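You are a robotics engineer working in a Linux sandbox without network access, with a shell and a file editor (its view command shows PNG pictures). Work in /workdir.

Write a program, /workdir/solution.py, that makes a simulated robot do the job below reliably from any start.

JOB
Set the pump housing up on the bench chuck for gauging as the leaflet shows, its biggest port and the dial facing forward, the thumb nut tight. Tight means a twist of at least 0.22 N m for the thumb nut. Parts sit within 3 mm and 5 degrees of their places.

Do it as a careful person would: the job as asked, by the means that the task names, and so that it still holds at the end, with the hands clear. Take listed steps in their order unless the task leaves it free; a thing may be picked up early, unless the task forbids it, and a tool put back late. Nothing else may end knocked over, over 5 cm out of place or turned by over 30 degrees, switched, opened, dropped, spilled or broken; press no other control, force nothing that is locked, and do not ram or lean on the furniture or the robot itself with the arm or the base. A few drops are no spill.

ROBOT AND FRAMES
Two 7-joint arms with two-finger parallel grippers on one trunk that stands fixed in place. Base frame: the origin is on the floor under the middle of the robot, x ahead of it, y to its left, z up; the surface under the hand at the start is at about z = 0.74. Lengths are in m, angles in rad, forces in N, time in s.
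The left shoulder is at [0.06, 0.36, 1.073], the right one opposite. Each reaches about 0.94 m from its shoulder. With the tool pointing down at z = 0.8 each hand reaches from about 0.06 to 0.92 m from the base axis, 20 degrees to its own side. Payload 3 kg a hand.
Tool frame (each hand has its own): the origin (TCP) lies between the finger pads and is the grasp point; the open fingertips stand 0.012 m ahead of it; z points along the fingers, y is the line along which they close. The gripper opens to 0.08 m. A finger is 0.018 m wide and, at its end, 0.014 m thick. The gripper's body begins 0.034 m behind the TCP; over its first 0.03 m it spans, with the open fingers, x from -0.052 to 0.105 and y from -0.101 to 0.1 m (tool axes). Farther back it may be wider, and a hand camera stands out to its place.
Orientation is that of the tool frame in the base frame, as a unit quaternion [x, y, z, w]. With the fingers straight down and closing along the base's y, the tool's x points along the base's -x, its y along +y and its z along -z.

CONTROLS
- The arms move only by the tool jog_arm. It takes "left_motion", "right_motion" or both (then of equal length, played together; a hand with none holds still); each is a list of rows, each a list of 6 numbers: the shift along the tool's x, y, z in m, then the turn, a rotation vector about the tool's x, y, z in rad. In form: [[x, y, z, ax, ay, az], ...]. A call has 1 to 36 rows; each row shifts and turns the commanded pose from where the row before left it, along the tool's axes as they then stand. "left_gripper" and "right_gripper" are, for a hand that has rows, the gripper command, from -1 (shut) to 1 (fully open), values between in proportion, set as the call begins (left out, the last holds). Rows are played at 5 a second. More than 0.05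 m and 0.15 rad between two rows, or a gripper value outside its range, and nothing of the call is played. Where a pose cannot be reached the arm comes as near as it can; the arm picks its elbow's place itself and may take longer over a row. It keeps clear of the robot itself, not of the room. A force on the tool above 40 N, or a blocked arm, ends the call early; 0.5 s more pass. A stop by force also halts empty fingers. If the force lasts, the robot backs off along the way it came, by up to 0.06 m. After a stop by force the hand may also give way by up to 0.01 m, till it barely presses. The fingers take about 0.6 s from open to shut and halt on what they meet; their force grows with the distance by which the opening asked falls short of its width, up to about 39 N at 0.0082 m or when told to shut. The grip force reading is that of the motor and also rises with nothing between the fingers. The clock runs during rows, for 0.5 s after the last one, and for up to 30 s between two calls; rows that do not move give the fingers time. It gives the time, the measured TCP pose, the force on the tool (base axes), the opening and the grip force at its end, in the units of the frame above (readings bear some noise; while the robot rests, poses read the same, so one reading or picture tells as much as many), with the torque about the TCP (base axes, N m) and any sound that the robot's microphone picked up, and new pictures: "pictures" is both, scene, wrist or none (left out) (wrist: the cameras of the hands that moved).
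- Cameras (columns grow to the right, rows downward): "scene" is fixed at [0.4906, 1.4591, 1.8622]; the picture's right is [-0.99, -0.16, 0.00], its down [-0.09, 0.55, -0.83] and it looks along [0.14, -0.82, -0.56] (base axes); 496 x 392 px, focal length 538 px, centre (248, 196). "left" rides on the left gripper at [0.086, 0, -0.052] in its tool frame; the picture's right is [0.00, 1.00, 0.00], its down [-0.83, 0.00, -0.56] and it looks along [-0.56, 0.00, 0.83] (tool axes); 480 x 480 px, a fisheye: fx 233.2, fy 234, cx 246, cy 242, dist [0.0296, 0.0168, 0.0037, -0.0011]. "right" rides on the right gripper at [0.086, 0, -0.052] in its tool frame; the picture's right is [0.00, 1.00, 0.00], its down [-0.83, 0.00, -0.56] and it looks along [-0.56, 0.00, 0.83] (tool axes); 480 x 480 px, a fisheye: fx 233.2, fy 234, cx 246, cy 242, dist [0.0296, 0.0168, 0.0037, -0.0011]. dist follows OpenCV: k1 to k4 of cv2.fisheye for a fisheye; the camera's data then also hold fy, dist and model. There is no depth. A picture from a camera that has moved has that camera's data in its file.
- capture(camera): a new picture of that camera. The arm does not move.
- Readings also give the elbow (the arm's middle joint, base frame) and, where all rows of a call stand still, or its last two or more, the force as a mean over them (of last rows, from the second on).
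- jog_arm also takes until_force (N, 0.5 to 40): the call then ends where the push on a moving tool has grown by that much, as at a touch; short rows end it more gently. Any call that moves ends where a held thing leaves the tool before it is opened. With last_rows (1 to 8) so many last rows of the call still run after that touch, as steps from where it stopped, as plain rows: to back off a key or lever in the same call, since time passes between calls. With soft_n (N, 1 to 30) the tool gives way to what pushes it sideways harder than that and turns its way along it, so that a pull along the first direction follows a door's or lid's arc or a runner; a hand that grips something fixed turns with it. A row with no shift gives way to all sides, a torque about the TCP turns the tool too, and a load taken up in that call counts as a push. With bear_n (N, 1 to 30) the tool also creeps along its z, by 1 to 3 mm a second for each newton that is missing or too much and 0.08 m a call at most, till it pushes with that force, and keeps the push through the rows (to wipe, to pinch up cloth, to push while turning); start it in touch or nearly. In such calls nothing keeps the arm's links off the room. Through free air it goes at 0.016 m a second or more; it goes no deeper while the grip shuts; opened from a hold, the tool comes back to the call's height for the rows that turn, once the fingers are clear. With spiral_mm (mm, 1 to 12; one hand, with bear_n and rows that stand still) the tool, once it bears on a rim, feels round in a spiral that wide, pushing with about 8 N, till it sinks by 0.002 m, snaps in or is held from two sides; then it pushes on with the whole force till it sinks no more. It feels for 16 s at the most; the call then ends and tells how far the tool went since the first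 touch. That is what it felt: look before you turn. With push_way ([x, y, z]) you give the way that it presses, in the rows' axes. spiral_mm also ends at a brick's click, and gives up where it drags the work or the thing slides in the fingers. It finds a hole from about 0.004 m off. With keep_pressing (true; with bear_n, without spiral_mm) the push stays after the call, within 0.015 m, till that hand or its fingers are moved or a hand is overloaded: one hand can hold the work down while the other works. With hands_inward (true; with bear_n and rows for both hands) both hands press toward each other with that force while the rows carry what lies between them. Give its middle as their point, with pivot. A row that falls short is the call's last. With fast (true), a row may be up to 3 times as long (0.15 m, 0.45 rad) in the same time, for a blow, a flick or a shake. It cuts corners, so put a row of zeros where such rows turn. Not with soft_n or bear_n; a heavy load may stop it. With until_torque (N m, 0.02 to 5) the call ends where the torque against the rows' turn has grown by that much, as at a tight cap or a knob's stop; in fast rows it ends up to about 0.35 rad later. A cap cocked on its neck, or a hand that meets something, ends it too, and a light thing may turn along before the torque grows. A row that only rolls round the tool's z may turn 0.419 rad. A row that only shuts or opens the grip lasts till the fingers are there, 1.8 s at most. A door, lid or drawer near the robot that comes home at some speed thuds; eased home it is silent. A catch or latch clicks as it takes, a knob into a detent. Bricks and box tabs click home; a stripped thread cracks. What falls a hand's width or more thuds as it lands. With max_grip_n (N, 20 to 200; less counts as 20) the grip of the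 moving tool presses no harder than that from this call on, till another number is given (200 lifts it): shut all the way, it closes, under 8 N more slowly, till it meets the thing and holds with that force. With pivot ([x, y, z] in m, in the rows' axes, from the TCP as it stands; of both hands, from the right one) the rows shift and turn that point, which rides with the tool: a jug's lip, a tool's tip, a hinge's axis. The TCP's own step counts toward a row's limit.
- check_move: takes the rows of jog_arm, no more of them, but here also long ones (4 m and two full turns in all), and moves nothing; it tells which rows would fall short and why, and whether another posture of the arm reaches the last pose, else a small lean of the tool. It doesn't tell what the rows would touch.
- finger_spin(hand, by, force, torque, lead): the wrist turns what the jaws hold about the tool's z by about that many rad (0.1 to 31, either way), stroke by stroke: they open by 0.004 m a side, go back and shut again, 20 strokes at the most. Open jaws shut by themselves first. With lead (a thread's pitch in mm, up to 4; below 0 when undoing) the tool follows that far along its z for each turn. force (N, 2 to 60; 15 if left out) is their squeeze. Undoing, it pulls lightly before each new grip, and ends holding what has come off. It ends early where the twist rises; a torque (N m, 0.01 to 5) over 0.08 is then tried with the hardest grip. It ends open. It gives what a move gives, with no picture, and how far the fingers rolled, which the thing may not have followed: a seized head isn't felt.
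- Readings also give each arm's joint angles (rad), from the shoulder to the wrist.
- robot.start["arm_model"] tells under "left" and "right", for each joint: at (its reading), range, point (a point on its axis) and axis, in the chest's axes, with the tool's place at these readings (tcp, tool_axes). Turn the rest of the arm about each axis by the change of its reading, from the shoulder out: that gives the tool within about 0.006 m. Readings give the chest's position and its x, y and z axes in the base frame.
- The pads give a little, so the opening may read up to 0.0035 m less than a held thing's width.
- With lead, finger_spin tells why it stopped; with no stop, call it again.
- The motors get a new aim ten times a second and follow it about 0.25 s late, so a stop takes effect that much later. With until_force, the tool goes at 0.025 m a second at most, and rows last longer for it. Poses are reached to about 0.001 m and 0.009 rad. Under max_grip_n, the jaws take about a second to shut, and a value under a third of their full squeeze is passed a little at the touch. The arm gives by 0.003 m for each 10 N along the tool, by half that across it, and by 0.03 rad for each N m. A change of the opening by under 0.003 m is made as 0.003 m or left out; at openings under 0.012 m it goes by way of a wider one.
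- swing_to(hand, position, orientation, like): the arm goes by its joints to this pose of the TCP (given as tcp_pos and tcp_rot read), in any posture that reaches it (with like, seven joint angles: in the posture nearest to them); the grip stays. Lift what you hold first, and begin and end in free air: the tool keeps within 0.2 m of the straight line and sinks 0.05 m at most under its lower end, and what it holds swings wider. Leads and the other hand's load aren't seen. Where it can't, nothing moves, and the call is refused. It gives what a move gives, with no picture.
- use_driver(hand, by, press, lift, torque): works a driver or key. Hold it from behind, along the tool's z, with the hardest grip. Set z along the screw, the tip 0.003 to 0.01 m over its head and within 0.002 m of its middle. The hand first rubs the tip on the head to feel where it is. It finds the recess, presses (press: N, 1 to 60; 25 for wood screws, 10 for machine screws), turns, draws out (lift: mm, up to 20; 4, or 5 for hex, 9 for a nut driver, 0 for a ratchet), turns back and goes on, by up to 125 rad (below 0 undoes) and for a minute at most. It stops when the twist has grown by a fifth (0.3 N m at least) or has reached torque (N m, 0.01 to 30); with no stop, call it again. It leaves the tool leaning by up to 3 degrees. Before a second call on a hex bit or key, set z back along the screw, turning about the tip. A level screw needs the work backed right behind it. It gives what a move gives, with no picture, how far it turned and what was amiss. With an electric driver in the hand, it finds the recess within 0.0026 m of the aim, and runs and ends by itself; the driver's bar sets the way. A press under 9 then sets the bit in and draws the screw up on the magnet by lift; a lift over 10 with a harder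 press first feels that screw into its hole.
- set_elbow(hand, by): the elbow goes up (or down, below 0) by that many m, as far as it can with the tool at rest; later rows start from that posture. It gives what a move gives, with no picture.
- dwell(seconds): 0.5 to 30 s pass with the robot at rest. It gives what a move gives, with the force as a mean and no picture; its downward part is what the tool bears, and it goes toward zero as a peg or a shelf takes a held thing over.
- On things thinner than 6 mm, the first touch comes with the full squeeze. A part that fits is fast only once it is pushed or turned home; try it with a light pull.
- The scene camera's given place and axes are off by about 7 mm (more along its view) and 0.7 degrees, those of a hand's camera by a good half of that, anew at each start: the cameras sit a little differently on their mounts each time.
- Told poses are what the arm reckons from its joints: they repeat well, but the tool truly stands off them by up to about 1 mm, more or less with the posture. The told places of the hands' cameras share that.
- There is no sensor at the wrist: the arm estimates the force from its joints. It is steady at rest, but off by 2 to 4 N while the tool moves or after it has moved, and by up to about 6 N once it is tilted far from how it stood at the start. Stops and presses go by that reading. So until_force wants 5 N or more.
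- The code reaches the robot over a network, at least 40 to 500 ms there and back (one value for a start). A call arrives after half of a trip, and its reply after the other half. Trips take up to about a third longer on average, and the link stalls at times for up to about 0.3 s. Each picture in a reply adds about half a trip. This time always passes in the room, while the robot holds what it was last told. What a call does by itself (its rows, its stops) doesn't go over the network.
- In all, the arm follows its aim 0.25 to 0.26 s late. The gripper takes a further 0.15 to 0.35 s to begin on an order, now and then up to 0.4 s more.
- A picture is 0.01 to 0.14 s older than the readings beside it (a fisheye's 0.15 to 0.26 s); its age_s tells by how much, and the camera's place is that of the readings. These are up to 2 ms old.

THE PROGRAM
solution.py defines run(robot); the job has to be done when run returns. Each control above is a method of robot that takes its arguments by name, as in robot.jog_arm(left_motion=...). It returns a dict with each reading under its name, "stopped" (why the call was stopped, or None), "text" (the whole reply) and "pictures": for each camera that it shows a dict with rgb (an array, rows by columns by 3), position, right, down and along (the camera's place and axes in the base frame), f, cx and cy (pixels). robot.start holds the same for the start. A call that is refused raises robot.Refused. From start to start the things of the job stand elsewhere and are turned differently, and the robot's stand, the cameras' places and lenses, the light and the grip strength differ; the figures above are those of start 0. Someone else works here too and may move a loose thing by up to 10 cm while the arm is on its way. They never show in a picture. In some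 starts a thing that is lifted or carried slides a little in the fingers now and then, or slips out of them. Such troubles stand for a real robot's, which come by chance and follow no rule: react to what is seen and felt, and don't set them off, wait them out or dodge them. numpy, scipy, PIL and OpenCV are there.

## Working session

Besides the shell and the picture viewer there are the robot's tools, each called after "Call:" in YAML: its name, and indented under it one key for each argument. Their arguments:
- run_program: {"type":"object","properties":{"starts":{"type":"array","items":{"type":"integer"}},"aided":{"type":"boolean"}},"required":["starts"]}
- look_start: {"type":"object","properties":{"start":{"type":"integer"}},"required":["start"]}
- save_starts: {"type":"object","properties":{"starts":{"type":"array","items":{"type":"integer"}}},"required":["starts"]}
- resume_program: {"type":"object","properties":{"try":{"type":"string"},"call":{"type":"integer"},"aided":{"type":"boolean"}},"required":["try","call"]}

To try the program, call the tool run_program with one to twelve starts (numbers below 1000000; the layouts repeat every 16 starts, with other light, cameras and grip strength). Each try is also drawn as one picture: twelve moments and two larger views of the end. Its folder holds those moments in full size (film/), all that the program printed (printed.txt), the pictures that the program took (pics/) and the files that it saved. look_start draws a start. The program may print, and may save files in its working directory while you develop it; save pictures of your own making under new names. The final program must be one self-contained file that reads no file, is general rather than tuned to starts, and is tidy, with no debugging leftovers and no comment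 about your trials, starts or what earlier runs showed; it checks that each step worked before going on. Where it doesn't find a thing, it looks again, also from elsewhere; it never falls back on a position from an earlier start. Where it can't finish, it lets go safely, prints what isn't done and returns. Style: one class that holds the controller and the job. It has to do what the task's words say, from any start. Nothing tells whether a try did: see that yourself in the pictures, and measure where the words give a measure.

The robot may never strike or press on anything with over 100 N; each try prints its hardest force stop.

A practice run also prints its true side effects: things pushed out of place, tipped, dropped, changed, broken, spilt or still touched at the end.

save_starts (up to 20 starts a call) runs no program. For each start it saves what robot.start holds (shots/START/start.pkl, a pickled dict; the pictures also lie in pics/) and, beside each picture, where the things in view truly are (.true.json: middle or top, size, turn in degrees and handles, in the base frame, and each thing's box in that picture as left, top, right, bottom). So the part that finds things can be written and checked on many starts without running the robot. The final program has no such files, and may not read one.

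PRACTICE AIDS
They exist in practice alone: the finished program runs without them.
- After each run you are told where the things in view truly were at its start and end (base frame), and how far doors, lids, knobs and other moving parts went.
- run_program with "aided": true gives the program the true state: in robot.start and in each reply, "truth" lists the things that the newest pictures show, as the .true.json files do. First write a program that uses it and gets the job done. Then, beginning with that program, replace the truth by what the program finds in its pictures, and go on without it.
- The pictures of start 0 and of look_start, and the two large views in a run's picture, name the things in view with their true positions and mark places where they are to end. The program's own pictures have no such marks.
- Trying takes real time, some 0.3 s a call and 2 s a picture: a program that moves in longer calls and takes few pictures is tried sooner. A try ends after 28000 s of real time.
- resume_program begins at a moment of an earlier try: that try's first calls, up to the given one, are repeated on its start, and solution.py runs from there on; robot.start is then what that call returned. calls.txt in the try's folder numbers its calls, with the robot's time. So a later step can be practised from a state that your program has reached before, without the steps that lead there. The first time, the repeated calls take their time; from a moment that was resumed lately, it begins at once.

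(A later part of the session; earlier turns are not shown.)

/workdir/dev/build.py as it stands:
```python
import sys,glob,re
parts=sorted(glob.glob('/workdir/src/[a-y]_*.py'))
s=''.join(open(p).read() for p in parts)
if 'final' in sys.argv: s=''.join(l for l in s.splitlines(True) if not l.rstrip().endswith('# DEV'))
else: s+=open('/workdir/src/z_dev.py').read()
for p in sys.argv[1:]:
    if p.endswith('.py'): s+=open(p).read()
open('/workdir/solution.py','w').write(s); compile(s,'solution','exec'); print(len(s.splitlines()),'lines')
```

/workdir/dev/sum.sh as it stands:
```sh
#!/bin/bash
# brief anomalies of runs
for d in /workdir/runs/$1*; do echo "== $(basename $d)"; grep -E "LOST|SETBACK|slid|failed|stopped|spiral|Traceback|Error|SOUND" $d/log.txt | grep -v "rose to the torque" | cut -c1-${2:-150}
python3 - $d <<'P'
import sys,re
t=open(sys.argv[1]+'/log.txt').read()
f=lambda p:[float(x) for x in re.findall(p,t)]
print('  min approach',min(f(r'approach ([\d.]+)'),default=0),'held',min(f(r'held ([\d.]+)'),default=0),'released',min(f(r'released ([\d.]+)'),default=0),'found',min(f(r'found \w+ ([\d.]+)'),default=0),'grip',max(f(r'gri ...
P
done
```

```bash
cd /workdir; python3 dev/build.py; ls runs | tail -5; grep -vE "view|base |hover|leads" runs/018*/log.txt | cut -c1-170 | head -70
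```

```text
1724 lines
016_start44
016_start45
016_start56
017_start37
018_start45
  found nut 0.72 (517.4 -326.1 767.7 yaw 179.9 up[0.0 0.0 -1.00]) truth [0.518, -0.326, 0.754] yaw -34.0 tilt 180 d [-0.6 -0.1 -0.4]
  judge nut False [-242.47 -249.08 -210.98 | -127.1 127.4 -0.1] truth [0.518, -0.326, 0.754] yaw -34.0 tilt 180 d [-0.6 -0.1 -0.4]
PLAN nut right False 3.87 pick (0.514 -0.326 0.759 cam 180 z[0.42 -0.00]) place (0.604 -0.220 0.764 cam -180 z[-0.68 0.00]) t 359.4
 approach 0.7 (517.3 -325.6 767.8 yaw 14.9 up[0.0 -0.0 -1.00]) truth [0.518, -0.326, 0.754] yaw -34.0 tilt 180 d [-0.7  0.4 -0.2]
 approach 0.63 (517.3 -326.4 767.9 yaw 14.9 up[0.0 0.0 -1.00]) truth [0.518, -0.326, 0.754] yaw -34.0 tilt 180 d [-0.7 -0.4 -0.2]
 gripped 32.6 37.1 [0.71 -0.01 0.60 | 0.2 0.1 0.1]
   slid 0.42 -> 0.61 [-1.33 -0.76 0.61 | -2.2 2.3 1.2]
  held 0.61 [0.00 0.00 0.00 | 0.0 0.0 0.0] 32.6
  held 0.53 [-0.08 -0.03 0.45 | 0.1 0.7 -0.0] 32.6
   slid 0.5 -> 0.66 [1.91 0.64 -1.89 | 2.1 -1.2 -1.2]
  held 0.66 [1.91 0.64 -1.89 | 2.1 -1.2 -1.2] 32.6
   slid 0.5 -> 0.66 [1.92 0.82 -1.92 | 2.4 -0.3 -1.3]
  held 0.66 [1.92 0.82 -1.92 | 2.4 -0.3 -1.3] 32.6
  released 0.18 0.0 (612.1 -213.9 755.5 yaw 177.7 up[-57.2 2.4 -0.00])
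  released 0.18 0.13 (612.0 -214.7 755.5 yaw 178.3 up[-57.3 1.7 -0.00])
  released 0.18 0.13 (612.0 -214.4 755.7 yaw 177.9 up[-57.3 2.0 -0.00])
  LOST nut fallen True
  found nut 0.54 (625.7 -225.1 755.9 yaw 166.5 up[-55.6 13.7 -0.00]) truth [0.617, -0.221, 0.756] yaw 64.0 tilt 63 d [-4.9 -0.7 -0.1]
  judge nut False [-134.18 -148.07 -222.79 | -22.4 -87.2 1.0] truth [0.617, -0.221, 0.756] yaw 64.0 tilt 63 d [-4.9 -0.7 -0.1]
PLAN nut right False 2.6 pick (0.603 -0.219 0.762 cam 166 z[0.41 -0.10]) place (0.602 -0.220 0.767 cam -180 z[-0.68 0.00]) t 427.0
 approach 0.38 (632.1 -223.7 756.0 yaw -5.9 up[-57.0 5.4 0.00]) truth [0.617, -0.221, 0.756] yaw 64.0 tilt 63 d [ 1.1 -1.4  0. ]
 approach 0.31 (637.2 -226.7 756.6 yaw -10.3 up[-56.5 9.8 0.00]) truth [0.617, -0.221, 0.756] yaw 64.0 tilt 63 d [ 6.4 -3.3  0.6]
SETBACK something has been moved t 438.5
PLAN nut right False 2.6 pick (0.614 -0.223 0.763 cam 170 z[0.42 -0.07]) place (0.602 -0.220 0.767 cam -180 z[-0.68 0.00]) t 438.5
 approach 0.4 (633.6 -222.1 756.7 yaw -3.2 up[-57.2 3.1 0.00]) truth [0.617, -0.221, 0.756] yaw 64.0 tilt 63 d [ 2.6 -0.3  0.7]
 approach 0.3 (636.8 -224.1 757.0 yaw -5.0 up[-57.1 5.0 0.00]) truth [0.617, -0.221, 0.756] yaw 64.0 tilt 63 d [ 5.8 -1.9  1. ]
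 gripped 32.6 36.9 [-0.14 -0.24 -0.55 | -0.0 0.1 -0.1]
   slid 0.3 -> 0.43 [4.74 -0.44 -2.64 | 0.3 6.6 -0.1]
  held 0.43 [0.00 0.00 0.00 | 0.0 0.0 0.0] 32.6
  held 0.33 [0.02 0.09 0.52 | 0.0 0.1 0.1] 32.6
   slid 0.3 -> 0.45 [-2.31 0.10 3.05 | 0.6 4.0 0.1]
  held 0.45 [0.00 0.00 0.00 | 0.0 0.0 0.0] 32.6
  held 0.39 [0.33 0.04 0.65 | -0.1 1.3 0.1] 32.6
  released 0.57 0.0 (598.3 -219.5 739.1 yaw -0.2 up[-0.0 0.0 1.00])
  judge nut False [-161.57 -142.52 -239.55 | 0.0 -0.0 -0.1] truth [0.598, -0.22, 0.754] yaw 45.0 tilt 0 d [ 0.3  0.5 -0.8]
  released 0.81 0.67 (598.3 -219.6 739.0 yaw -0.1 up[0.0 0.0 1.00])
  judge nut False [-161.59 -142.58 -239.62 | 0.0 0.0 -0.1] truth [0.598, -0.22, 0.754] yaw 45.0 tilt 0 d [ 0.3  0.4 -0.9]
  released 0.81 0.81 (598.3 -219.7 738.9 yaw -0.1 up[0.0 0.0 1.00])
  judge nut False [-161.60 -142.70 -239.82 | -0.0 0.0 -0.1] truth [0.598, -0.22, 0.754] yaw 45.0 tilt 0 d [ 0.3  0.3 -1.1]
PLAN nut right True 0.69 pick (0.598 -0.220 0.760 cam 180 z[-0.00 -0.00]) place (0.760 -0.077 1.000 cam 180 z[-0.00 -0.00]) t 478.6
 approach 0.67 (598.4 -219.4 739.1 yaw 104.9 up[0.0 0.0 1.00]) truth [0.598, -0.22, 0.754] yaw 45.0 tilt 0 d [ 0.4  0.6 -0.9]
 approach 0.69 (598.3 -219.9 739.7 yaw 104.9 up[0.0 0.1 1.00]) truth [0.598, -0.22, 0.754] yaw 45.0 tilt 0 d [ 0.3  0.2 -0.2]
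 gripped 33.7 37.2 [-0.07 -0.27 -0.40 | 0.1 0.3 0.1]
  held 0.59 [0.04 0.06 -0.40 | 0.1 0.1 -0.0] 33.7
  held 0.59 [-0.03 0.08 -0.38 | -0.2 0.0 -0.0] 33.7
  held 0.57 [0.01 0.12 -0.39 | 0.1 0.1 -0.0] 33.7
  down [-0.06 -0.65 7.67 | -0.2 -0.1 -0.0] [-0.2, -2.5, -0.4]
  press {} [-0.13 -0.62 7.67 | -0.1 -0.2 -0.0] [-1.7, -3.7, 8.8]
  spin 18.85 [0.76, -0.0775, 1.0052] 571.3
  spin 15.882 [0.7599, -0.0774, 1.0023] 636.1
   stopped: the twist at the wrist rose to the torque asked for
  spin 3.211 [0.7599, -0.0772, 1.0015] 672.5
  released 0.66 0.0 (759.5 -78.0 977.4 yaw 105.0 up[0.5 1.8 1.00])
  judge nut True [-0.41 -0.99 -1.31 | -1.7 0.5 -0.0] truth [0.76, -0.077, 0.993] yaw 22.0 tilt 0 d [-0.4 -0.6 -1.6]
PLAN dial right True 0.64 pick (0.826 -0.243 0.827 cam -5 z[0.34 -0.03]) place (0.759 0.020 1.017 cam -0 z[0.34 -0.00]) t 673.9
 approach 0.76 (826.1 -243.2 822.7 yaw -4.1 up[-0.1 0.0 1.00]) truth [0.826, -0.243, 0.802] yaw -94.0 tilt 0 d [-0.5 -0.1 -1.6]
 gripped 56.2 37.0 [0.80 -0.13 0.92 | 0.0 -0.0 0.1]
  held 0.8 [0.22 0.02 -0.88 | 0.2 0.2 -0.0] 56.2
  held 0.74 [0.18 -0.05 -0.89 | 0.5 0.3 0.2] 56.2
  held 0.66 [0.20 -0.04 -0.85 | 0.3 0.4 0.3] 56.2
  down [-0.05 -0.21 0.13 | -0.1 -0.1 0.2] [1.2, 0.0, 1.3]
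  press {} [-0.05 -0.21 0.03 | -0.1 -0.1 0.2] [-1.6, -1.6, 8.6]
  released 0.78 0.0 (761.0 20.1 1012.7 yaw 0.3 up[-0.4 0.4 1.00])
  judge dial True [1.05 0.08 -0.23 | -0.4 -0.4 0.4] truth [0.76, 0.02, 0.991] yaw -90.0 tilt 0 d [ 0.6 -0.1 -0.6]
inspect housing 0.8 [0.42 0.45 0.45] 0.3
inspect disc 0.73 [ 0.02  0.12 -0.5 ] 0.3
inspect arm 0.73 [ 0.42 -0.46 -0.65] 1.1
inspect nut 0.65 [ 0.34 -0.36 -0.19] 0.4
inspect dial 0.73 [-1.51  0.2   0.3 ] 0.4
```

Call:
run_program:
  starts: [38,54,46,47,48,49,50,51,52,53,55,57]
  aided: true

```text
start 38: the program ran to its end; ended at 592 s after 217 calls; force stops 0; side effects: none; picture: runs/019_start38/film.png
truly, at the start (base frame, m): top jaw middle [0.607, 0.191, 0.754], turned -85.0 degrees; top jaw middle [0.657, 0.231, 0.754], turned -108.0 degrees; top jaw middle [0.779, 0.153, 0.754], turned -88.0 degrees; pump housing middle [0.809, 0.391, 0.784], turned -81.0 degrees; setting disc middle [0.637, -0.133, 0.775], turned -109.0 degrees; gauge arm middle [0.729, -0.242, 0.747], turned -75.0 degrees; dial gauge middle [0.824, -0.288, 0.802], turned -74.0 degrees; thumb nut middle [0.742, -0.356, 0.754], turned -96.0 degrees; gauge rest middle [0.825, -0.288, 0.765], turned -74.0 degrees
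truly, at the end (base frame, m): top jaw middle [0.73, 0.02, 0.827], turned -179.0 degrees; top jaw middle [0.775, 0.046, 0.827], turned 61.0 degrees; top jaw middle [0.775, -0.006, 0.827], turned -60.0 degrees; pump housing middle [0.757, 0.02, 0.874], turned -101.0 degrees; setting disc middle [0.76, 0.021, 0.899], turned 100.0 degrees; gauge arm middle [0.76, -0.029, 0.972], turned -90.0 degrees; dial gauge middle [0.759, 0.02, 0.991], turned -90.0 degrees; thumb nut middle [0.76, -0.077, 0.993], turned -120.0 degrees
Setback: the fingers cannot get at the top jaw.
Setback: the top jaw slipped out of the fingers.
The set-up is complete.
real s 1203 cpu 93 views 70

start 54: the program ran to its end; ended at 787 s after 318 calls; force stops 0; side effects: none; picture: runs/019_start54/film.png
truly, at the start (base frame, m): top jaw middle [0.607, 0.191, 0.754], turned -85.0 degrees; top jaw middle [0.657, 0.231, 0.754], turned -108.0 degrees; top jaw middle [0.779, 0.153, 0.754], turned -88.0 degrees; pump housing middle [0.809, 0.391, 0.784], turned -81.0 degrees; setting disc middle [0.637, -0.133, 0.775], turned -109.0 degrees; gauge arm middle [0.729, -0.242, 0.747], turned -75.0 degrees; dial gauge middle [0.824, -0.288, 0.802], turned -74.0 degrees; thumb nut middle [0.742, -0.356, 0.754], turned -96.0 degrees
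truly, at the end (base frame, m): top jaw middle [0.73, 0.02, 0.827], turned 180.0 degrees; top jaw middle [0.775, 0.046, 0.827], turned 60.0 degrees; top jaw middle [0.775, -0.006, 0.827], turned -60.0 degrees; pump housing middle [0.758, 0.02, 0.874], turned -103.0 degrees; setting disc middle [0.761, 0.02, 0.899], turned -20.0 degrees; gauge arm middle [0.76, -0.029, 0.972], turned -90.0 degrees; dial gauge middle [0.759, 0.02, 0.991], turned -90.0 degrees; thumb nut middle [0.76, -0.077, 0.993], turned 102.0 degrees
Setback: the fingers cannot get at the top jaw.
Setback: the thumb nut slipped out of the fingers.
Setback: the thumb nut slipped out of the fingers.
The set-up is complete.
real s 1578 cpu 132 views 105

start 46: the program ran to its end; ended at 596 s after 224 calls; force stops 0; side effects: none; picture: runs/019_start46/film.png
truly, at the start (base frame, m): top jaw middle [0.699, 0.14, 0.754], turned -86.0 degrees; top jaw middle [0.809, 0.244, 0.754], turned -68.0 degrees; top jaw middle [0.815, 0.145, 0.754], turned -83.0 degrees; pump housing middle [0.719, 0.388, 0.784], turned -109.0 degrees; setting disc middle [0.605, -0.097, 0.775], turned -91.0 degrees; gauge arm middle [0.634, -0.208, 0.747], turned -52.0 degrees; dial gauge middle [0.83, -0.306, 0.802], turned -68.0 degrees; thumb nut middle [0.721, -0.242, 0.754], turned -62.0 degrees
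truly, at the end (base frame, m): top jaw middle [0.775, -0.006, 0.827], turned -60.0 degrees; top jaw middle [0.775, 0.046, 0.827], turned 61.0 degrees; top jaw middle [0.73, 0.02, 0.827], turned 180.0 degrees; pump housing middle [0.758, 0.019, 0.874], turned -103.0 degrees; setting disc middle [0.76, 0.02, 0.899], turned 28.0 degrees; gauge arm middle [0.76, -0.029, 0.972], turned -90.0 degrees; dial gauge middle [0.76, 0.02, 0.991], turned -90.0 degrees; thumb nut middle [0.76, -0.077, 0.993], turned -85.0 degrees
The set-up is complete.
real s 1191 cpu 74 views 72

start 47: the program ran to its end; ended at 1079 s after 416 calls; force stops 0; side effects: none; picture: runs/019_start47/film.png
truly, at the start (base frame, m): top jaw middle [0.614, 0.252, 0.754], turned -53.0 degrees; top jaw middle [0.637, 0.103, 0.754], turned -114.0 degrees; top jaw middle [0.702, 0.277, 0.754], turned -94.0 degrees; pump housing middle [0.681, 0.389, 0.784], turned -84.0 degrees; setting disc middle [0.596, -0.136, 0.775], turned -121.0 degrees; gauge arm middle [0.755, -0.189, 0.747], turned -100.0 degrees; dial gauge middle [0.843, -0.262, 0.802], turned -104.0 degrees; thumb nut middle [0.628, -0.282, 0.754], turned -87.0 degrees
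truly, at the end (base frame, m): top jaw middle [0.73, 0.02, 0.827], turned -180.0 degrees; top jaw middle [0.775, 0.046, 0.827], turned 60.0 degrees; top jaw middle [0.775, -0.006, 0.827], turned -60.0 degrees; pump housing middle [0.757, 0.02, 0.874], turned -102.0 degrees; setting disc middle [0.76, 0.02, 0.899], turned 59.0 degrees; gauge arm middle [0.76, -0.029, 0.972], turned -90.0 degrees; dial gauge middle [0.759, 0.02, 0.991], turned -90.0 degrees; thumb nut middle [0.76, -0.077, 0.993], turned -105.0 degrees
Setback: something has been moved.
Setback: the top jaw slipped out of the fingers.
Setback: the top jaw slipped out of the fingers.
Setback: the top jaw slipped out of the fingers.
Setback: the pump housing slipped out of the fingers.
Setback: the thumb nut slipped out of the fingers.
The set-up is complete.
real s 2043 cpu 203 views 133

start 48: the program ran to its end; ended at 612 s after 211 calls; force stops 0; side effects: none; picture: runs/019_start48/film.png
truly, at the start (base frame, m): top jaw middle [0.648, 0.136, 0.754], turned -103.0 degrees; top jaw middle [0.645, 0.24, 0.754], turned -100.0 degrees; top jaw middle [0.829, 0.204, 0.754], turned -87.0 degrees; pump housing middle [0.637, 0.36, 0.784], turned -83.0 degrees; setting disc middle [0.607, -0.072, 0.775], turned -71.0 degrees; gauge arm middle [0.696, -0.225, 0.747], turned -65.0 degrees; dial gauge middle [0.802, -0.271, 0.802], turned -81.0 degrees; thumb nut middle [0.665, -0.365, 0.754], turned -125.0 degrees
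truly, at the end (base frame, m): top jaw middle [0.775, 0.046, 0.827], turned 61.0 degrees; top jaw middle [0.73, 0.02, 0.827], turned -180.0 degrees; top jaw middle [0.775, -0.006, 0.827], turned -59.0 degrees; pump housing middle [0.758, 0.019, 0.874], turned -103.0 degrees; setting disc middle [0.76, 0.019, 0.899], turned 19.0 degrees; gauge arm middle [0.76, -0.029, 0.972], turned -90.0 degrees; dial gauge middle [0.76, 0.02, 0.991], turned -90.0 degrees; thumb nut middle [0.76, -0.077, 0.993], turned -149.0 degrees
Setback: the pump housing slipped out of the fingers.
The set-up is complete.
real s 1291 cpu 101 views 68

start 49: the program ran to its end; ended at 636 s after 240 calls; force stops 0; side effects: none; picture: runs/019_start49/film.png
truly, at the start (base frame, m): top jaw middle [0.629, 0.095, 0.754], turned -120.0 degrees; top jaw middle [0.795, 0.229, 0.754], turned -95.0 degrees; top jaw middle [0.69, 0.173, 0.754], turned -51.0 degrees; pump housing middle [0.632, 0.364, 0.784], turned -64.0 degrees; setting disc middle [0.574, -0.127, 0.775], turned -91.0 degrees; gauge arm middle [0.793, -0.205, 0.747], turned -121.0 degrees; dial gauge middle [0.816, -0.323, 0.802], turned -85.0 degrees; thumb nut middle [0.583, -0.324, 0.754], turned -91.0 degrees; gauge rest middle [0.816, -0.323, 0.765], turned -85.0 degrees
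truly, at the end (base frame, m): top jaw middle [0.73, 0.02, 0.827], turned -179.0 degrees; top jaw middle [0.775, -0.006, 0.827], turned -60.0 degrees; pump housing middle [0.757, 0.021, 0.874], turned -103.0 degrees; setting disc middle [0.76, 0.021, 0.899], turned 79.0 degrees; gauge arm middle [0.76, -0.029, 0.972], turned -90.0 degrees; dial gauge middle [0.759, 0.02, 0.991], turned -90.0 degrees; thumb nut middle [0.76, -0.077, 0.993], turned -117.0 degrees
Setback: the setting disc slipped out of the fingers.
The set-up is complete.
real s 1296 cpu 85 views 76

start 50: the program ran to its end; ended at 558 s after 195 calls; force stops 0; side effects: none; picture: runs/019_start50/film.png
truly, at the start (base frame, m): top jaw middle [0.595, 0.218, 0.754], turned -66.0 degrees; top jaw middle [0.58, 0.139, 0.754], turned -83.0 degrees; top jaw middle [0.666, 0.196, 0.754], turned -86.0 degrees; pump housing middle [0.651, 0.384, 0.784], turned -69.0 degrees; setting disc middle [0.579, -0.062, 0.775], turned -96.0 degrees; gauge arm middle [0.671, -0.177, 0.747], turned -98.0 degrees; dial gauge middle [0.801, -0.303, 0.802], turned -109.0 degrees; thumb nut middle [0.703, -0.356, 0.754], turned -103.0 degrees; gauge rest middle [0.801, -0.303, 0.765], turned -109.0 degrees
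truly, at the end (base frame, m): top jaw middle [0.775, -0.006, 0.827], turned -60.0 degrees; top jaw middle [0.73, 0.02, 0.827], turned -180.0 degrees; top jaw middle [0.775, 0.046, 0.827], turned 61.0 degrees; pump housing middle [0.758, 0.019, 0.874], turned -102.0 degrees; setting disc middle [0.761, 0.02, 0.899], turned -66.0 degrees; gauge arm middle [0.76, -0.029, 0.972], turned -90.0 degrees; dial gauge middle [0.76, 0.02, 0.991], turned -90.0 degrees; thumb nut middle [0.76, -0.077, 0.993], turned -126.0 degrees
The set-up is complete.
real s 1138 cpu 70 views 63

start 51: the program ran to its end; ended at 551 s after 213 calls; force stops 0; side effects: none; picture: runs/019_start51/film.png
truly, at the start (base frame, m): top jaw middle [0.575, 0.189, 0.754], turned -90.0 degrees; top jaw middle [0.639, 0.195, 0.754], turned -104.0 degrees; top jaw middle [0.714, 0.186, 0.754], turned -88.0 degrees; pump housing middle [0.79, 0.371, 0.784], turned -54.0 degrees; setting disc middle [0.602, -0.121, 0.775], turned -104.0 degrees; gauge arm middle [0.681, -0.259, 0.747], turned -89.0 degrees; dial gauge middle [0.813, -0.297, 0.802], turned -64.0 degrees; thumb nut middle [0.572, -0.248, 0.754], turned -68.0 degrees
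truly, at the end (base frame, m): top jaw middle [0.73, 0.02, 0.827], turned -179.0 degrees; top jaw middle [0.775, 0.046, 0.827], turned 60.0 degrees; top jaw middle [0.775, -0.006, 0.827], turned -59.0 degrees; pump housing middle [0.758, 0.02, 0.874], turned -102.0 degrees; setting disc middle [0.761, 0.021, 0.899], turned 121.0 degrees; gauge arm middle [0.76, -0.029, 0.972], turned -91.0 degrees; dial gauge middle [0.76, 0.02, 0.991], turned -90.0 degrees; thumb nut middle [0.76, -0.077, 0.993], turned -92.0 degrees
Setback: something has been moved.
The set-up is complete.
real s 1190 cpu 76 views 69

start 52: the program ran to its end; ended at 554 s after 211 calls; force stops 0; side effects: none; picture: runs/019_start52/film.png
truly, at the start (base frame, m): top jaw middle [0.583, 0.169, 0.754], turned -114.0 degrees; top jaw middle [0.684, 0.181, 0.754], turned -81.0 degrees; top jaw middle [0.761, 0.201, 0.754], turned -49.0 degrees; pump housing middle [0.707, 0.355, 0.784], turned -99.0 degrees; setting disc middle [0.611, -0.107, 0.775], turned -126.0 degrees; gauge arm middle [0.702, -0.245, 0.747], turned -109.0 degrees; dial gauge middle [0.828, -0.217, 0.802], turned -83.0 degrees; thumb nut middle [0.681, -0.358, 0.754], turned -123.0 degrees
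truly, at the end (base frame, m): top jaw middle [0.775, -0.006, 0.827], turned -60.0 degrees; top jaw middle [0.775, 0.046, 0.827], turned 60.0 degrees; top jaw middle [0.73, 0.02, 0.827], turned -180.0 degrees; pump housing middle [0.758, 0.02, 0.874], turned -103.0 degrees; setting disc middle [0.761, 0.021, 0.899], turned 98.0 degrees; gauge arm middle [0.76, -0.029, 0.972], turned -90.0 degrees; dial gauge middle [0.76, 0.02, 0.991], turned -90.0 degrees; thumb nut middle [0.76, -0.077, 0.993], turned -145.0 degrees
The set-up is complete.
real s 1165 cpu 71 views 67

start 53: the program ran to its end; ended at 686 s after 212 calls; force stops 0; side effects: none; picture: runs/019_start53/film.png
truly, at the start (base frame, m): top jaw middle [0.624, 0.223, 0.754], turned -98.0 degrees; top jaw middle [0.694, 0.147, 0.754], turned -87.0 degrees; top jaw middle [0.71, 0.222, 0.754], turned -51.0 degrees; pump housing middle [0.832, 0.374, 0.784], turned -55.0 degrees; setting disc middle [0.597, -0.113, 0.775], turned -72.0 degrees; gauge arm middle [0.779, -0.231, 0.747], turned -101.0 degrees; dial gauge middle [0.856, -0.3, 0.802], turned -83.0 degrees; thumb nut middle [0.618, -0.196, 0.754], turned -89.0 degrees
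truly, at the end (base frame, m): top jaw middle [0.775, 0.046, 0.827], turned 60.0 degrees; top jaw middle [0.775, -0.006, 0.827], turned -60.0 degrees; top jaw middle [0.73, 0.02, 0.827], turned -180.0 degrees; pump housing middle [0.758, 0.02, 0.874], turned -102.0 degrees; setting disc middle [0.76, 0.02, 0.899], turned -28.0 degrees; gauge arm middle [0.76, -0.029, 0.972], turned -91.0 degrees; dial gauge middle [0.76, 0.02, 0.991], turned -88.0 degrees; thumb nut middle [0.76, -0.077, 0.993], turned -115.0 degrees
Setback: the top jaw slipped out of the fingers.
The set-up is complete.
real s 1368 cpu 86 views 67

start 55: the program ran to its end; ended at 690 s after 266 calls; force stops 0; side effects: none; picture: runs/019_start55/film.png
truly, at the start (base frame, m): top jaw middle [0.631, 0.084, 0.754], turned -111.0 degrees; top jaw middle [0.71, 0.156, 0.754], turned -79.0 degrees; top jaw middle [0.663, 0.238, 0.754], turned -65.0 degrees; pump housing middle [0.742, 0.357, 0.784], turned -89.0 degrees; setting disc middle [0.602, -0.125, 0.775], turned -83.0 degrees; gauge arm middle [0.713, -0.256, 0.747], turned -71.0 degrees; dial gauge middle [0.839, -0.254, 0.802], turned -124.0 degrees; thumb nut middle [0.568, -0.311, 0.754], turned -73.0 degrees
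truly, at the end (base frame, m): top jaw middle [0.775, 0.046, 0.827], turned 61.0 degrees; top jaw middle [0.775, -0.006, 0.827], turned -59.0 degrees; top jaw middle [0.73, 0.02, 0.827], turned -180.0 degrees; pump housing middle [0.758, 0.02, 0.874], turned -102.0 degrees; setting disc middle [0.761, 0.02, 0.899], turned 114.0 degrees; gauge arm middle [0.76, -0.029, 0.972], turned -90.0 degrees; dial gauge middle [0.759, 0.02, 0.991], turned -90.0 degrees; thumb nut middle [0.76, -0.077, 0.993], turned -97.0 degrees
Setback: something has been moved.
Setback: the fingers cannot get at the top jaw.
Setback: the fingers cannot get at the top jaw.
The set-up is complete.
real s 1361 cpu 96 views 87

start 57: the program ran to its end; ended at 563 s after 211 calls; force stops 0; side effects: none; picture: runs/019_start57/film.png
truly, at the start (base frame, m): top jaw middle [0.569, 0.142, 0.754], turned -117.0 degrees; top jaw middle [0.632, 0.142, 0.754], turned -116.0 degrees; top jaw middle [0.804, 0.2, 0.754], turned -115.0 degrees; pump housing middle [0.836, 0.338, 0.784], turned -87.0 degrees; setting disc middle [0.615, -0.105, 0.775], turned -114.0 degrees; gauge arm middle [0.772, -0.272, 0.747], turned -96.0 degrees; dial gauge middle [0.854, -0.26, 0.802], turned -69.0 degrees; thumb nut middle [0.608, -0.337, 0.754], turned -88.0 degrees
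truly, at the end (base frame, m): top jaw middle [0.775, -0.006, 0.827], turned -60.0 degrees; top jaw middle [0.775, 0.046, 0.827], turned 60.0 degrees; top jaw middle [0.73, 0.02, 0.827], turned 180.0 degrees; pump housing middle [0.758, 0.02, 0.874], turned -102.0 degrees; setting disc middle [0.761, 0.021, 0.899], turned 96.0 degrees; gauge arm middle [0.76, -0.029, 0.972], turned -90.0 degrees; dial gauge middle [0.76, 0.02, 0.991], turned -90.0 degrees; thumb nut middle [0.76, -0.077, 0.993], turned -117.0 degrees
Setback: the top jaw slipped out of the fingers.
The set-up is complete.
real s 1194 cpu 89 views 68
```

```bash
cd /workdir; dev/sum.sh 019
```

```text
== 019_start38
  LOST jaw fallen False
SETBACK the fingers cannot get at the top jaw t 155.8
   slid 0.47 -> 0.69 [-1.17 1.17 -1.41 | -6.5 -0.5 0.5]
  LOST jaw fallen True
SETBACK the top jaw slipped out of the fingers t 189.5
   slid 0.72 -> 0.85 [1.25 -0.14 -1.48 | -0.1 -0.9 -0.0]
   slid 0.8 -> 0.89 [1.42 -0.26 -1.28 | -0.1 -0.7 -0.0]
   slid 0.72 -> 0.8 [1.34 -0.28 -1.18 | -0.1 -0.6 -0.0]
   slid 0.32 -> 0.69 [-0.35 -0.23 1.74 | -3.6 -6.3 -0.6]
  min approach 0.66 held 0.55 released 0.65 found 0.66 grip 29.5 base [] spins 3 insp ['housing 0.74', 'disc 0.75', 'arm 0.68', 'nut 0.66', 'dial 0.74']
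== 019_start46
   slid 0.47 -> 0.62 [0.00 0.02 0.67 | -0.1 1.3 0.5]
   slid 0.61 -> 0.76 [1.25 0.45 -1.02 | 0.3 0.4 -0.2]
   slid 0.57 -> 0.68 [1.32 0.34 -1.02 | 0.6 0.5 -0.0]
   stopped: stopped in row 6 (left hand): it sank and bears again, or is held from two sides; the commanded pose
  press {'spiral_mm': 4} [-0.42 0.31 -0.10 | -0.7 -1.5 0.2] [-1.2, 2.5, 1.0]
   slid 0.73 -> 0.84 [2.40 0.15 -2.06 | -0.1 -0.8 -0.0]
   slid 0.61 -> 0.8 [0.02 0.05 0.07 | -0.1 0.1 -0.0]
  min approach 0.61 held 0.59 released 0.64 found 0.66 grip 45.5 base [] spins 3 insp ['housing 0.81', 'disc 0.75', 'arm 0.69', 'nut 0.44', 'dial 0.75']
== 019_start47
  LOST jaw fallen False
SETBACK something has been moved t 107.3
   stopped: stopped in row 4 (left hand): the held thing left the tool; the commanded pose is now the measured o
  LOST jaw fallen True
SETBACK the top jaw slipped out of the fingers t 142.2
   travel failed False (0.831 0.299 0.773 cam 60 z[0.28 0.49]) (0.614 0.319 0.781 cam 32 z[0.49 0.30]) [0.058, 0.536, -0.005, 2.182, -1.848, 0.349, -0
   stopped: stopped in row 7 (left hand): the held thing left the tool; the commanded pose is now the measured o
  LOST jaw fallen True
SETBACK the top jaw slipped out of the fingers t 338.8
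   stopped: stopped in row 4 (left hand): the held thing left the tool; the commanded pose is now the measured o
  LOST jaw fallen True
SETBACK the top jaw slipped out of the fingers t 383.6
   SOUND heard thud
   stopped: stopped in row 6 (left hand): the held thing left the tool; the commanded pose is now the measured o
  LOST housing fallen True
SETBACK the pump housing slipped out of the fingers t 515.9
   slid 0.67 -> 0.78 [1.79 0.12 -1.90 | -0.3 -0.9 -0.2]
   stopped: stopped in row 6 (right hand): the held thing left the tool; the commanded pose is now the measured 
  LOST nut fallen True
SETBACK the thumb nut slipped out of the fingers t 692.0
   slid 0.39 -> 0.5 [2.68 0.27 -3.31 | -0.1 0.7 -0.0]
   slid 0.42 -> 0.57 [-3.41 0.30 3.13 | 0.2 0.2 0.0]
  LOST nut fallen True
   slid 0.45 -> 0.54 [0.86 0.67 -1.56 | -0.6 -2.4 -0.2]
  min approach 0.0 held 0.38 released 0.08 found 0.6 grip 34.4 base [('chuck', 0.35), ('chuck', 0.35)] spins 3 insp ['housing 0.83', 'disc 0.74', 'arm 0.77', 'nut 0.57', 'dial 0.77']
== 019_start48
   stopped: stopped in row 4 (left hand): the held thing left the tool; the commanded pose is now the measured o
  LOST housing fallen True
SETBACK the pump housing slipped out of the fingers t 214.4
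   slid 0.44 -> 0.84 [2.65 6.31 2.80 | -3.9 0.7 1.8]
   slid 0.53 -> 0.83 [-0.21 0.61 3.60 | -0.2 -0.6 0.2]
   slid 0.7 -> 0.9 [2.22 0.67 -2.10 | -0.3 -0.9 -0.1]
   slid 0.32 -> 0.43 [2.00 0.03 1.90 | 0.7 2.0 -0.4]
   slid 0.43 -> 0.66 [2.89 0.14 2.17 | 0.5 -3.6 0.3]
  min approach 0.63 held 0.54 released 0.64 found 0.7 grip 24.2 base [] spins 3 insp ['housing 0.82', 'disc 0.75', 'arm 0.74', 'nut 0.64', 'dial 0.75']
== 019_start49
   slid 0.44 -> 0.53 [-1.18 -0.13 3.05 | 0.3 3.3 1.0]
  LOST disc fallen True
SETBACK the setting disc slipped out of the fingers t 289.4
   slid 0.74 -> 0.82 [-0.97 0.45 0.27 | -0.1 -0.2 0.1]
  min approach 0.51 held 0.52 released 0.57 found 0.68 grip 39.3 base [('chuck', 0.43), ('chuck', 0.39)] spins 3 insp ['housing 0.74', 'disc 0.62', 'arm 0.71', 'nut 0.74', 'dial 0.73']
== 019_start50
   slid 0.71 -> 0.83 [1.38 -0.28 -1.09 | 0.2 -0.7 0.1]
   slid 0.67 -> 0.82 [1.31 -0.27 -0.98 | 0.2 -0.6 0.1]
  min approach 0.66 held 0.52 released 0.66 found 0.63 grip 25.4 base [] spins 3 insp ['housing 0.75', 'disc 0.68', 'arm 0.67', 'nut 0.67', 'dial 0.7']
== 019_start51
   slid 0.78 -> 0.86 [1.41 0.24 -0.79 | 0.7 0.6 0.1]
  LOST jaw fallen False
SETBACK something has been moved t 136.5
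   stopped: stopped in row 6 (left hand): it sank and bears again, or is held from two sides; the commanded pose
  press {'spiral_mm': 4} [0.05 0.62 -1.08 | -0.2 -1.0 0.4] [-2.5, 2.1, 1.6]
   slid 0.66 -> 0.78 [1.51 -0.06 -1.31 | -0.1 -0.6 -0.0]
   slid 0.71 -> 0.82 [1.59 -0.02 -1.26 | -0.2 -0.6 -0.1]
   slid 0.73 -> 0.81 [1.79 -0.01 -1.18 | -0.1 -0.3 -0.0]
   slid 0.68 -> 0.8 [2.01 -0.02 -1.44 | -0.1 -0.5 -0.2]
   slid 0.68 -> 0.77 [-0.56 0.78 -0.37 | -0.5 -0.2 -0.1]
  min approach 0.0 held 0.56 released 0.64 found 0.64 grip 23.4 base [('chuck', 0.36), ('chuck', 0.36)] spins 3 insp ['housing 0.76', 'disc 0.72', 'arm 0.63', 'nut 0.65', 'dial 0.69']
== 019_start52
   stopped: stopped in row 6 (left hand): it sank and bears again, or is held from two sides; the commanded pose
  press {'spiral_mm': 4} [-0.99 1.19 -0.59 | -0.0 -0.6 0.3] [0.8, 0.7, 0.5]
   slid 0.63 -> 0.73 [-2.21 0.31 1.36 | -0.1 -1.8 0.1]
   slid 0.64 -> 0.74 [-1.99 0.11 1.22 | 0.4 -1.5 0.2]
   slid 0.69 -> 0.76 [-1.66 0.12 0.99 | 0.3 -1.1 0.2]
  min approach 0.65 held 0.58 released 0.66 found 0.67 grip 31.2 base [('chuck', 0.44), ('chuck', 0.44)] spins 3 insp ['housing 0.78', 'disc 0.69', 'arm 0.69', 'nut 0.43', 'dial 0.71']
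== 019_start53
   stopped: stopped in row 3 (left hand): the held thing left the tool; the commanded pose is now the measured o
  LOST jaw fallen True
SETBACK the top jaw slipped out of the fingers t 130.7
   stopped: stopped in row 6 (left hand): it sank and bears again, or is held from two sides; the commanded pose
  press {'spiral_mm': 4} [-0.81 1.09 1.57 | 0.4 -0.2 0.3] [0.8, 1.4, 2.2]
   slid 0.69 -> 0.83 [0.50 1.26 -0.06 | -0.2 1.5 -0.1]
   slid 0.72 -> 0.87 [2.15 1.11 -2.36 | -0.1 -1.0 -0.0]
  press {'spiral_mm': 4} [-2.73 -1.16 1.59 | -0.4 -0.3 1.9] [0.9, 0.6, 6.3]
  min approach 0.62 held 0.5 released 0.51 found 0.69 grip 40.5 base [('chuck', 0.44), ('chuck', 0.0), ('chuck', 0.0)] spins 3 insp ['housing 0.84', 'disc 0.8', 'arm 0.78', 'nut 0.67', 'dial 0.78']
== 019_start54
  LOST jaw fallen False
SETBACK the fingers cannot get at the top jaw t 162.5
   slid 0.4 -> 0.56 [-0.78 1.47 -1.55 | -5.7 -0.4 1.2]
   slid 0.68 -> 0.76 [0.19 0.75 -0.16 | -2.1 -0.1 -0.7]
   slid 0.68 -> 0.76 [0.18 0.78 -0.10 | -2.2 -0.0 -0.7]
   slid 0.56 -> 0.65 [-0.17 0.09 -1.98 | 0.1 -2.5 0.4]
   slid 0.63 -> 0.81 [0.14 -0.83 0.53 | -0.2 1.8 -0.1]
   SOUND heard thud
   stopped: stopped in row 23 (right hand): the held thing left the tool; the commanded pose is now the measured
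  LOST nut fallen True
SETBACK the thumb nut slipped out of the fingers t 364.8
   slid 0.45 -> 0.58 [-1.98 -0.23 1.78 | 0.2 -0.3 0.2]
   slid 0.46 -> 0.57 [-1.17 0.51 1.31 | -0.0 0.1 -0.2]
  LOST nut fallen True
   slid 0.38 -> 0.48 [-2.27 -0.17 -1.63 | -0.2 -4.8 -0.6]
  LOST nut fallen True
SETBACK the thumb nut slipped out of the fingers t 490.8
   slid 0.41 -> 0.79 [-0.04 -0.35 1.18 | -1.4 -5.8 -0.5]
  min approach 0.41 held 0.48 released 0.14 found 0.63 grip 30.5 base [] spins 3 insp ['housing 0.77', 'disc 0.79', 'arm 0.67', 'nut 0.68', 'dial 0.77']
== 019_start55
  LOST jaw fallen False
SETBACK something has been moved t 107.6
  LOST jaw fallen False
SETBACK the fingers cannot get at the top jaw t 223.5
  LOST jaw fallen False
SETBACK the fingers cannot get at the top jaw t 231.6
   slid 0.7 -> 0.86 [1.91 0.50 -1.71 | -0.2 -0.7 -0.1]
   slid 0.71 -> 0.87 [2.04 0.36 -1.67 | -0.0 -0.6 0.0]
   slid 0.53 -> 0.8 [2.07 0.30 -1.71 | 0.0 -0.6 0.0]
   slid 0.55 -> 0.78 [2.07 0.30 -1.71 | 0.1 -0.6 0.0]
  min approach 0.0 held 0.57 released 0.63 found 0.67 grip 21.5 base [('chuck', 0.39), ('chuck', 0.38)] spins 3 insp ['housing 0.8', 'disc 0.76', 'arm 0.7', 'nut 0.51', 'dial 0.76']
== 019_start57
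   stopped: stopped in row 5 (left hand): the held thing left the tool; the commanded pose is now the measured o
  LOST jaw fallen True
SETBACK the top jaw slipped out of the fingers t 144.0
   slid 0.66 -> 0.81 [2.41 -0.19 -1.52 | 0.0 -0.6 0.0]
  min approach 0.58 held 0.57 released 0.61 found 0.67 grip 22.4 base [] spins 3 insp ['housing 0.8', 'disc 0.75', 'arm 0.73', 'nut 0.69', 'dial 0.74']
```

```bash
cd /workdir; grep -E "judge jaw True" runs/019_start49/log.txt | cut -c1-170; echo; awk '/PLAN nut/,/PLAN dial/' runs/019_start53/log.txt | cut -c1-170; echo; awk '/t 107.6/,/PLAN housing/' runs/019_start55/log.txt | grep -vE "view|base|hover|held|down|press" | cut -c1-170
```

```text
  judge jaw True [-0.40 -0.97 -1.39 | -0.4 0.9 0.3] truth [0.775, 0.046, 0.827] yaw 60.0 tilt 0 d [ 0.7 -0.  -1.2]
  judge jaw True [1.45 -1.49 -1.13 | -1.0 -0.3 0.6] truth [0.775, -0.006, 0.827] yaw -59.0 tilt 0 d [ 2.  -0.6 -1.3]
  judge jaw True [-1.25 -0.94 -1.50 | 0.2 1.2 0.0] truth [0.73, 0.02, 0.827] yaw -179.0 tilt 0 d [-0.3 -0.1 -1.8]

PLAN nut right True 0.5 pick (0.618 -0.196 0.761 cam -180 z[0.00 -0.00]) place (0.760 -0.077 1.000 cam -180 z[-0.00 0.00]) t 399.4
      view 54 call 168
 approach 0.7 (618.2 -196.1 740.2 yaw 105.0 up[-0.0 0.0 1.00]) truth [0.618, -0.196, 0.754] yaw -89.0 tilt 0 d [ 0.2 -0.1  0.3]
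      view 55 call 170
 approach 0.66 (618.2 -196.8 740.7 yaw 105.0 up[-0.1 0.1 1.00]) truth [0.618, -0.196, 0.754] yaw -89.0 tilt 0 d [ 0.1 -0.7  0.7]
 gripped 32.3 39.9 [-0.33 -0.78 -0.57 | 0.2 0.0 -0.0]
      view 56 call 175
  held 0.5 [0.08 0.45 -0.27 | 0.1 0.2 -0.0] 32.3
      view 57 call 177
  held 0.56 [0.13 0.47 -0.23 | -0.0 0.4 -0.0] 32.3
    base chuck 0.7 [0.17 0.19 0.14 | 0.0 -0.0 -0.1]
  hover [-0.18 0.42 7.44 | -0.6 -0.0 -0.0]
      view 58 call 179
  held 0.58 [0.11 0.46 -0.23 | 0.2 0.3 -0.0] 32.3
    base chuck 0.66 [-0.40 0.34 0.49 | 0.1 -0.0 -0.1]
  hover [0.50 -0.09 -0.02 | 0.5 -0.2 -0.0]
  down [0.71 -0.18 7.67 | -0.0 0.1 -0.0] [0.0, 0.9, 1.0]
  press {} [0.74 -0.14 7.67 | 0.1 -0.0 -0.0] [-0.2, -1.1, 9.8]
  spin 19.024 [0.7603, -0.0766, 1.0042] 501.3
  spin 15.708 [0.7591, -0.0774, 1.0016] 566.5
   stopped: the twist at the wrist rose to the torque asked for
  spin 3.194 [0.7601, -0.0764, 1.0006] 603.0
      view 59 call 186
  released 0.64 0.0 (759.8 -77.8 980.1 yaw 105.0 up[-0.2 1.0 1.00])
  judge nut True [-0.24 -0.86 0.81 | -1.1 -0.2 -0.0] truth [0.76, -0.077, 0.993] yaw -115.0 tilt 0 d [-0.2 -0.5  1.2]
PLAN dial right True 0.52 pick (0.855 -0.300 0.828 cam 7 z[0.34 0.04]) place (0.759 0.020 1.018 cam -0 z[0.34 0.00]) t 604.7

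SETBACK something has been moved t 107.6
   leads jaw 0.82/0.85 0.49/0.56 0.00/0.42 0.00/0.27
  found jaw 0.82 (791.8 192.4 741.2 yaw 105.5 up[0.1 0.0 1.00]) truth [0.79, 0.198, 0.754] yaw -75.0 tilt 0 d [-0.1  1.1  1.3]
  judge jaw False [13.03 139.63 -71.87 | -0.1 0.0 -134.7] truth [0.79, 0.198, 0.754] yaw -75.0 tilt 0 d [-0.1  1.1  1.3]
PLAN jaw left True 1.06 pick (0.669 0.225 0.757 cam 114 z[-0.14 0.31]) place (0.715 0.021 0.830 cam 0 z[0.34 0.00]) t 112.5
 approach 0.8 (665.7 232.5 739.4 yaw 114.9 up[-0.0 0.1 1.00]) truth [0.663, 0.238, 0.754] yaw -65.0 tilt 0 d [-0.2  0.7 -0.5]
 approach 0.76 (666.0 232.2 739.2 yaw 115.0 up[-0.1 0.2 1.00]) truth [0.663, 0.238, 0.754] yaw -65.0 tilt 0 d [ 0.1  0.5 -0.8]
 gripped 20.7 20.9 [-0.04 -0.02 0.01 | 0.1 -0.3 -0.2]
  released 0.66 0.0 (723.6 21.0 811.2 yaw 0.6 up[-0.1 0.0 1.00])
  judge jaw True [0.24 0.46 -1.91 | -0.0 -0.1 0.4] truth [0.73, 0.02, 0.827] yaw -180.0 tilt 0 d [ 0.4  1.1 -1.7]
PLAN jaw left False 1.38 pick (0.632 0.084 0.756 cam 160 z[-0.08 0.03]) place (0.567 0.060 0.756 cam 90 z[0.00 0.09]) t 146.0
 approach 0.89 (629.6 78.2 739.9 yaw 69.6 up[0.1 0.1 1.00]) truth [0.631, 0.084, 0.754] yaw -111.0 tilt 0 d [ 1.   0.7 -0. ]
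 approach 0.85 (629.1 78.2 740.5 yaw 69.3 up[0.1 0.1 1.00]) truth [0.631, 0.084, 0.754] yaw -111.0 tilt 0 d [0.5 0.7 0.6]
 gripped 49.6 21.3 [-0.48 0.35 -0.43 | -0.1 0.1 0.1]
  released 0.82 0.0 (560.4 60.9 740.1 yaw 0.3 up[0.0 0.0 1.00])
  judge jaw False [-218.37 8.10 -72.97 | 0.0 0.0 120.1] truth [0.567, 0.061, 0.754] yaw -180.0 tilt 0 d [ 0.3 -0.   0.2]
  released 0.87 0.84 (560.4 61.2 740.6 yaw 0.1 up[0.0 0.1 1.00])
  judge jaw False [-218.28 8.42 -72.49 | -0.0 0.1 119.9] truth [0.567, 0.061, 0.754] yaw -180.0 tilt 0 d [0.3 0.3 0.7]
  released 0.87 0.86 (560.4 61.2 740.6 yaw 0.1 up[0.0 0.1 1.00])
  judge jaw False [-218.28 8.42 -72.52 | -0.0 0.1 119.9] truth [0.567, 0.061, 0.754] yaw -180.0 tilt 0 d [0.3 0.3 0.7]
PLAN jaw left True 0.65 pick (0.567 0.061 0.758 cam -180 z[-0.17 -0.00]) place (0.776 0.047 0.830 cam 60 z[0.09 0.15]) t 191.5
 approach 0.85 (560.3 61.5 740.4 yaw -0.2 up[0.0 0.1 1.00]) truth [0.567, 0.061, 0.754] yaw -180.0 tilt 0 d [0.2 0.5 0.5]
 approach 0.82 (560.9 61.2 740.2 yaw 0.4 up[0.0 0.1 1.00]) truth [0.567, 0.061, 0.754] yaw -180.0 tilt 0 d [0.8 0.3 0.3]
 gripped 20.7 21.5 [0.01 -0.10 -0.38 | 0.2 -0.1 0.3]
  released 0.78 0.0 (778.3 52.9 813.6 yaw -119.2 up[0.0 -0.8 1.00])
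  judge jaw True [-0.40 0.09 0.46 | 0.8 0.0 0.6] truth [0.775, 0.046, 0.827] yaw 61.0 tilt 0 d [-0.   0.7  0.6]
  LOST jaw fallen False
SETBACK the fingers cannot get at the top jaw t 223.5
   leads jaw 0.87/0.93 0.60/0.61 0.43/0.43 0.40/0.41 0.00/0.36
  found jaw 0.87 (791.2 192.2 740.1 yaw 105.4 up[-0.0 0.0 1.00]) truth [0.79, 0.198, 0.754] yaw -75.0 tilt 0 d [-0.6  0.8  0.2]
  judge jaw False [12.29 203.45 -72.94 | -0.0 -0.1 -14.8] truth [0.79, 0.198, 0.754] yaw -75.0 tilt 0 d [-0.6  0.8  0.2]
  LOST jaw fallen False
SETBACK the fingers cannot get at the top jaw t 231.6
   leads jaw 0.80/0.81 0.62/0.63 0.46/0.47 0.40/0.40 0.38/0.38
  found jaw 0.8 (791.7 192.0 739.3 yaw 105.9 up[-0.0 -0.0 1.00]) truth [0.79, 0.198, 0.754] yaw -75.0 tilt 0 d [-0.2  0.6 -0.6]
  judge jaw False [12.72 203.23 -73.75 | -0.0 -0.0 -14.3] truth [0.79, 0.198, 0.754] yaw -75.0 tilt 0 d [-0.2  0.6 -0.6]
PLAN jaw left False 3.12 pick (0.788 0.198 0.755 cam -164 z[0.25 0.07]) place (0.599 0.214 0.755 cam -30 z[-0.22 0.13]) t 236.8
 approach 0.86 (792.6 192.1 739.5 yaw 104.9 up[-0.0 -0.0 1.00]) truth [0.79, 0.198, 0.754] yaw -75.0 tilt 0 d [ 0.9  0.8 -0.4]
 approach 0.74 (792.6 192.2 740.5 yaw 105.5 up[-0.0 -0.0 1.00]) truth [0.79, 0.198, 0.754] yaw -75.0 tilt 0 d [0.7 0.9 0.6]
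 gripped 49.6 21.2 [-0.03 -0.73 0.12 | -0.3 -0.1 -0.4]
  released 0.73 0.0 (599.9 220.8 739.6 yaw -120.2 up[-0.0 0.0 1.00])
  judge jaw False [-179.07 232.08 -73.50 | -0.0 0.0 119.6] truth [0.597, 0.214, 0.754] yaw 59.0 tilt 0 d [-0.6  0.9 -0.3]
  released 0.8 0.74 (600.9 220.1 740.3 yaw -120.7 up[-0.0 0.0 1.00])
  judge jaw False [-178.01 231.36 -72.76 | -0.0 -0.0 119.1] truth [0.597, 0.214, 0.754] yaw 59.0 tilt 0 d [0.4 0.2 0.4]
  released 0.89 0.85 (601.1 220.0 740.4 yaw -120.9 up[-0.1 0.0 1.00])
  judge jaw False [-177.85 231.25 -72.65 | -0.1 -0.0 118.9] truth [0.597, 0.214, 0.754] yaw 59.0 tilt 0 d [0.5 0.1 0.5]
PLAN jaw left True 1.05 pick (0.598 0.215 0.758 cam -121 z[0.09 0.15]) place (0.776 -0.006 0.830 cam 120 z[0.09 -0.15]) t 289.9
 approach 0.87 (601.4 220.4 740.3 yaw -120.0 up[-0.1 -0.0 1.00]) truth [0.597, 0.214, 0.754] yaw 59.0 tilt 0 d [0.9 0.5 0.3]
 approach 0.76 (601.1 220.3 740.4 yaw -120.4 up[-0.1 -0.1 1.00]) truth [0.597, 0.214, 0.754] yaw 59.0 tilt 0 d [0.6 0.3 0.5]
 gripped 20.7 20.8 [-0.70 0.51 -0.16 | 0.0 0.0 0.1]
  released 0.63 0.0 (779.0 -12.2 812.9 yaw 120.7 up[-0.0 0.7 1.00])
  judge jaw True [0.06 -0.96 -0.14 | -0.7 -0.1 0.6] truth [0.775, -0.006, 0.827] yaw -59.0 tilt 0 d [ 0.5 -0.1 -0. ]
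PLAN housing left True 0.56 pick (0.766 0.395 0.818 cam 149 z[0.15 -0.09]) place (0.790 0.050 0.907 cam 135 z[0.12 -0.12]) t 323.2
```

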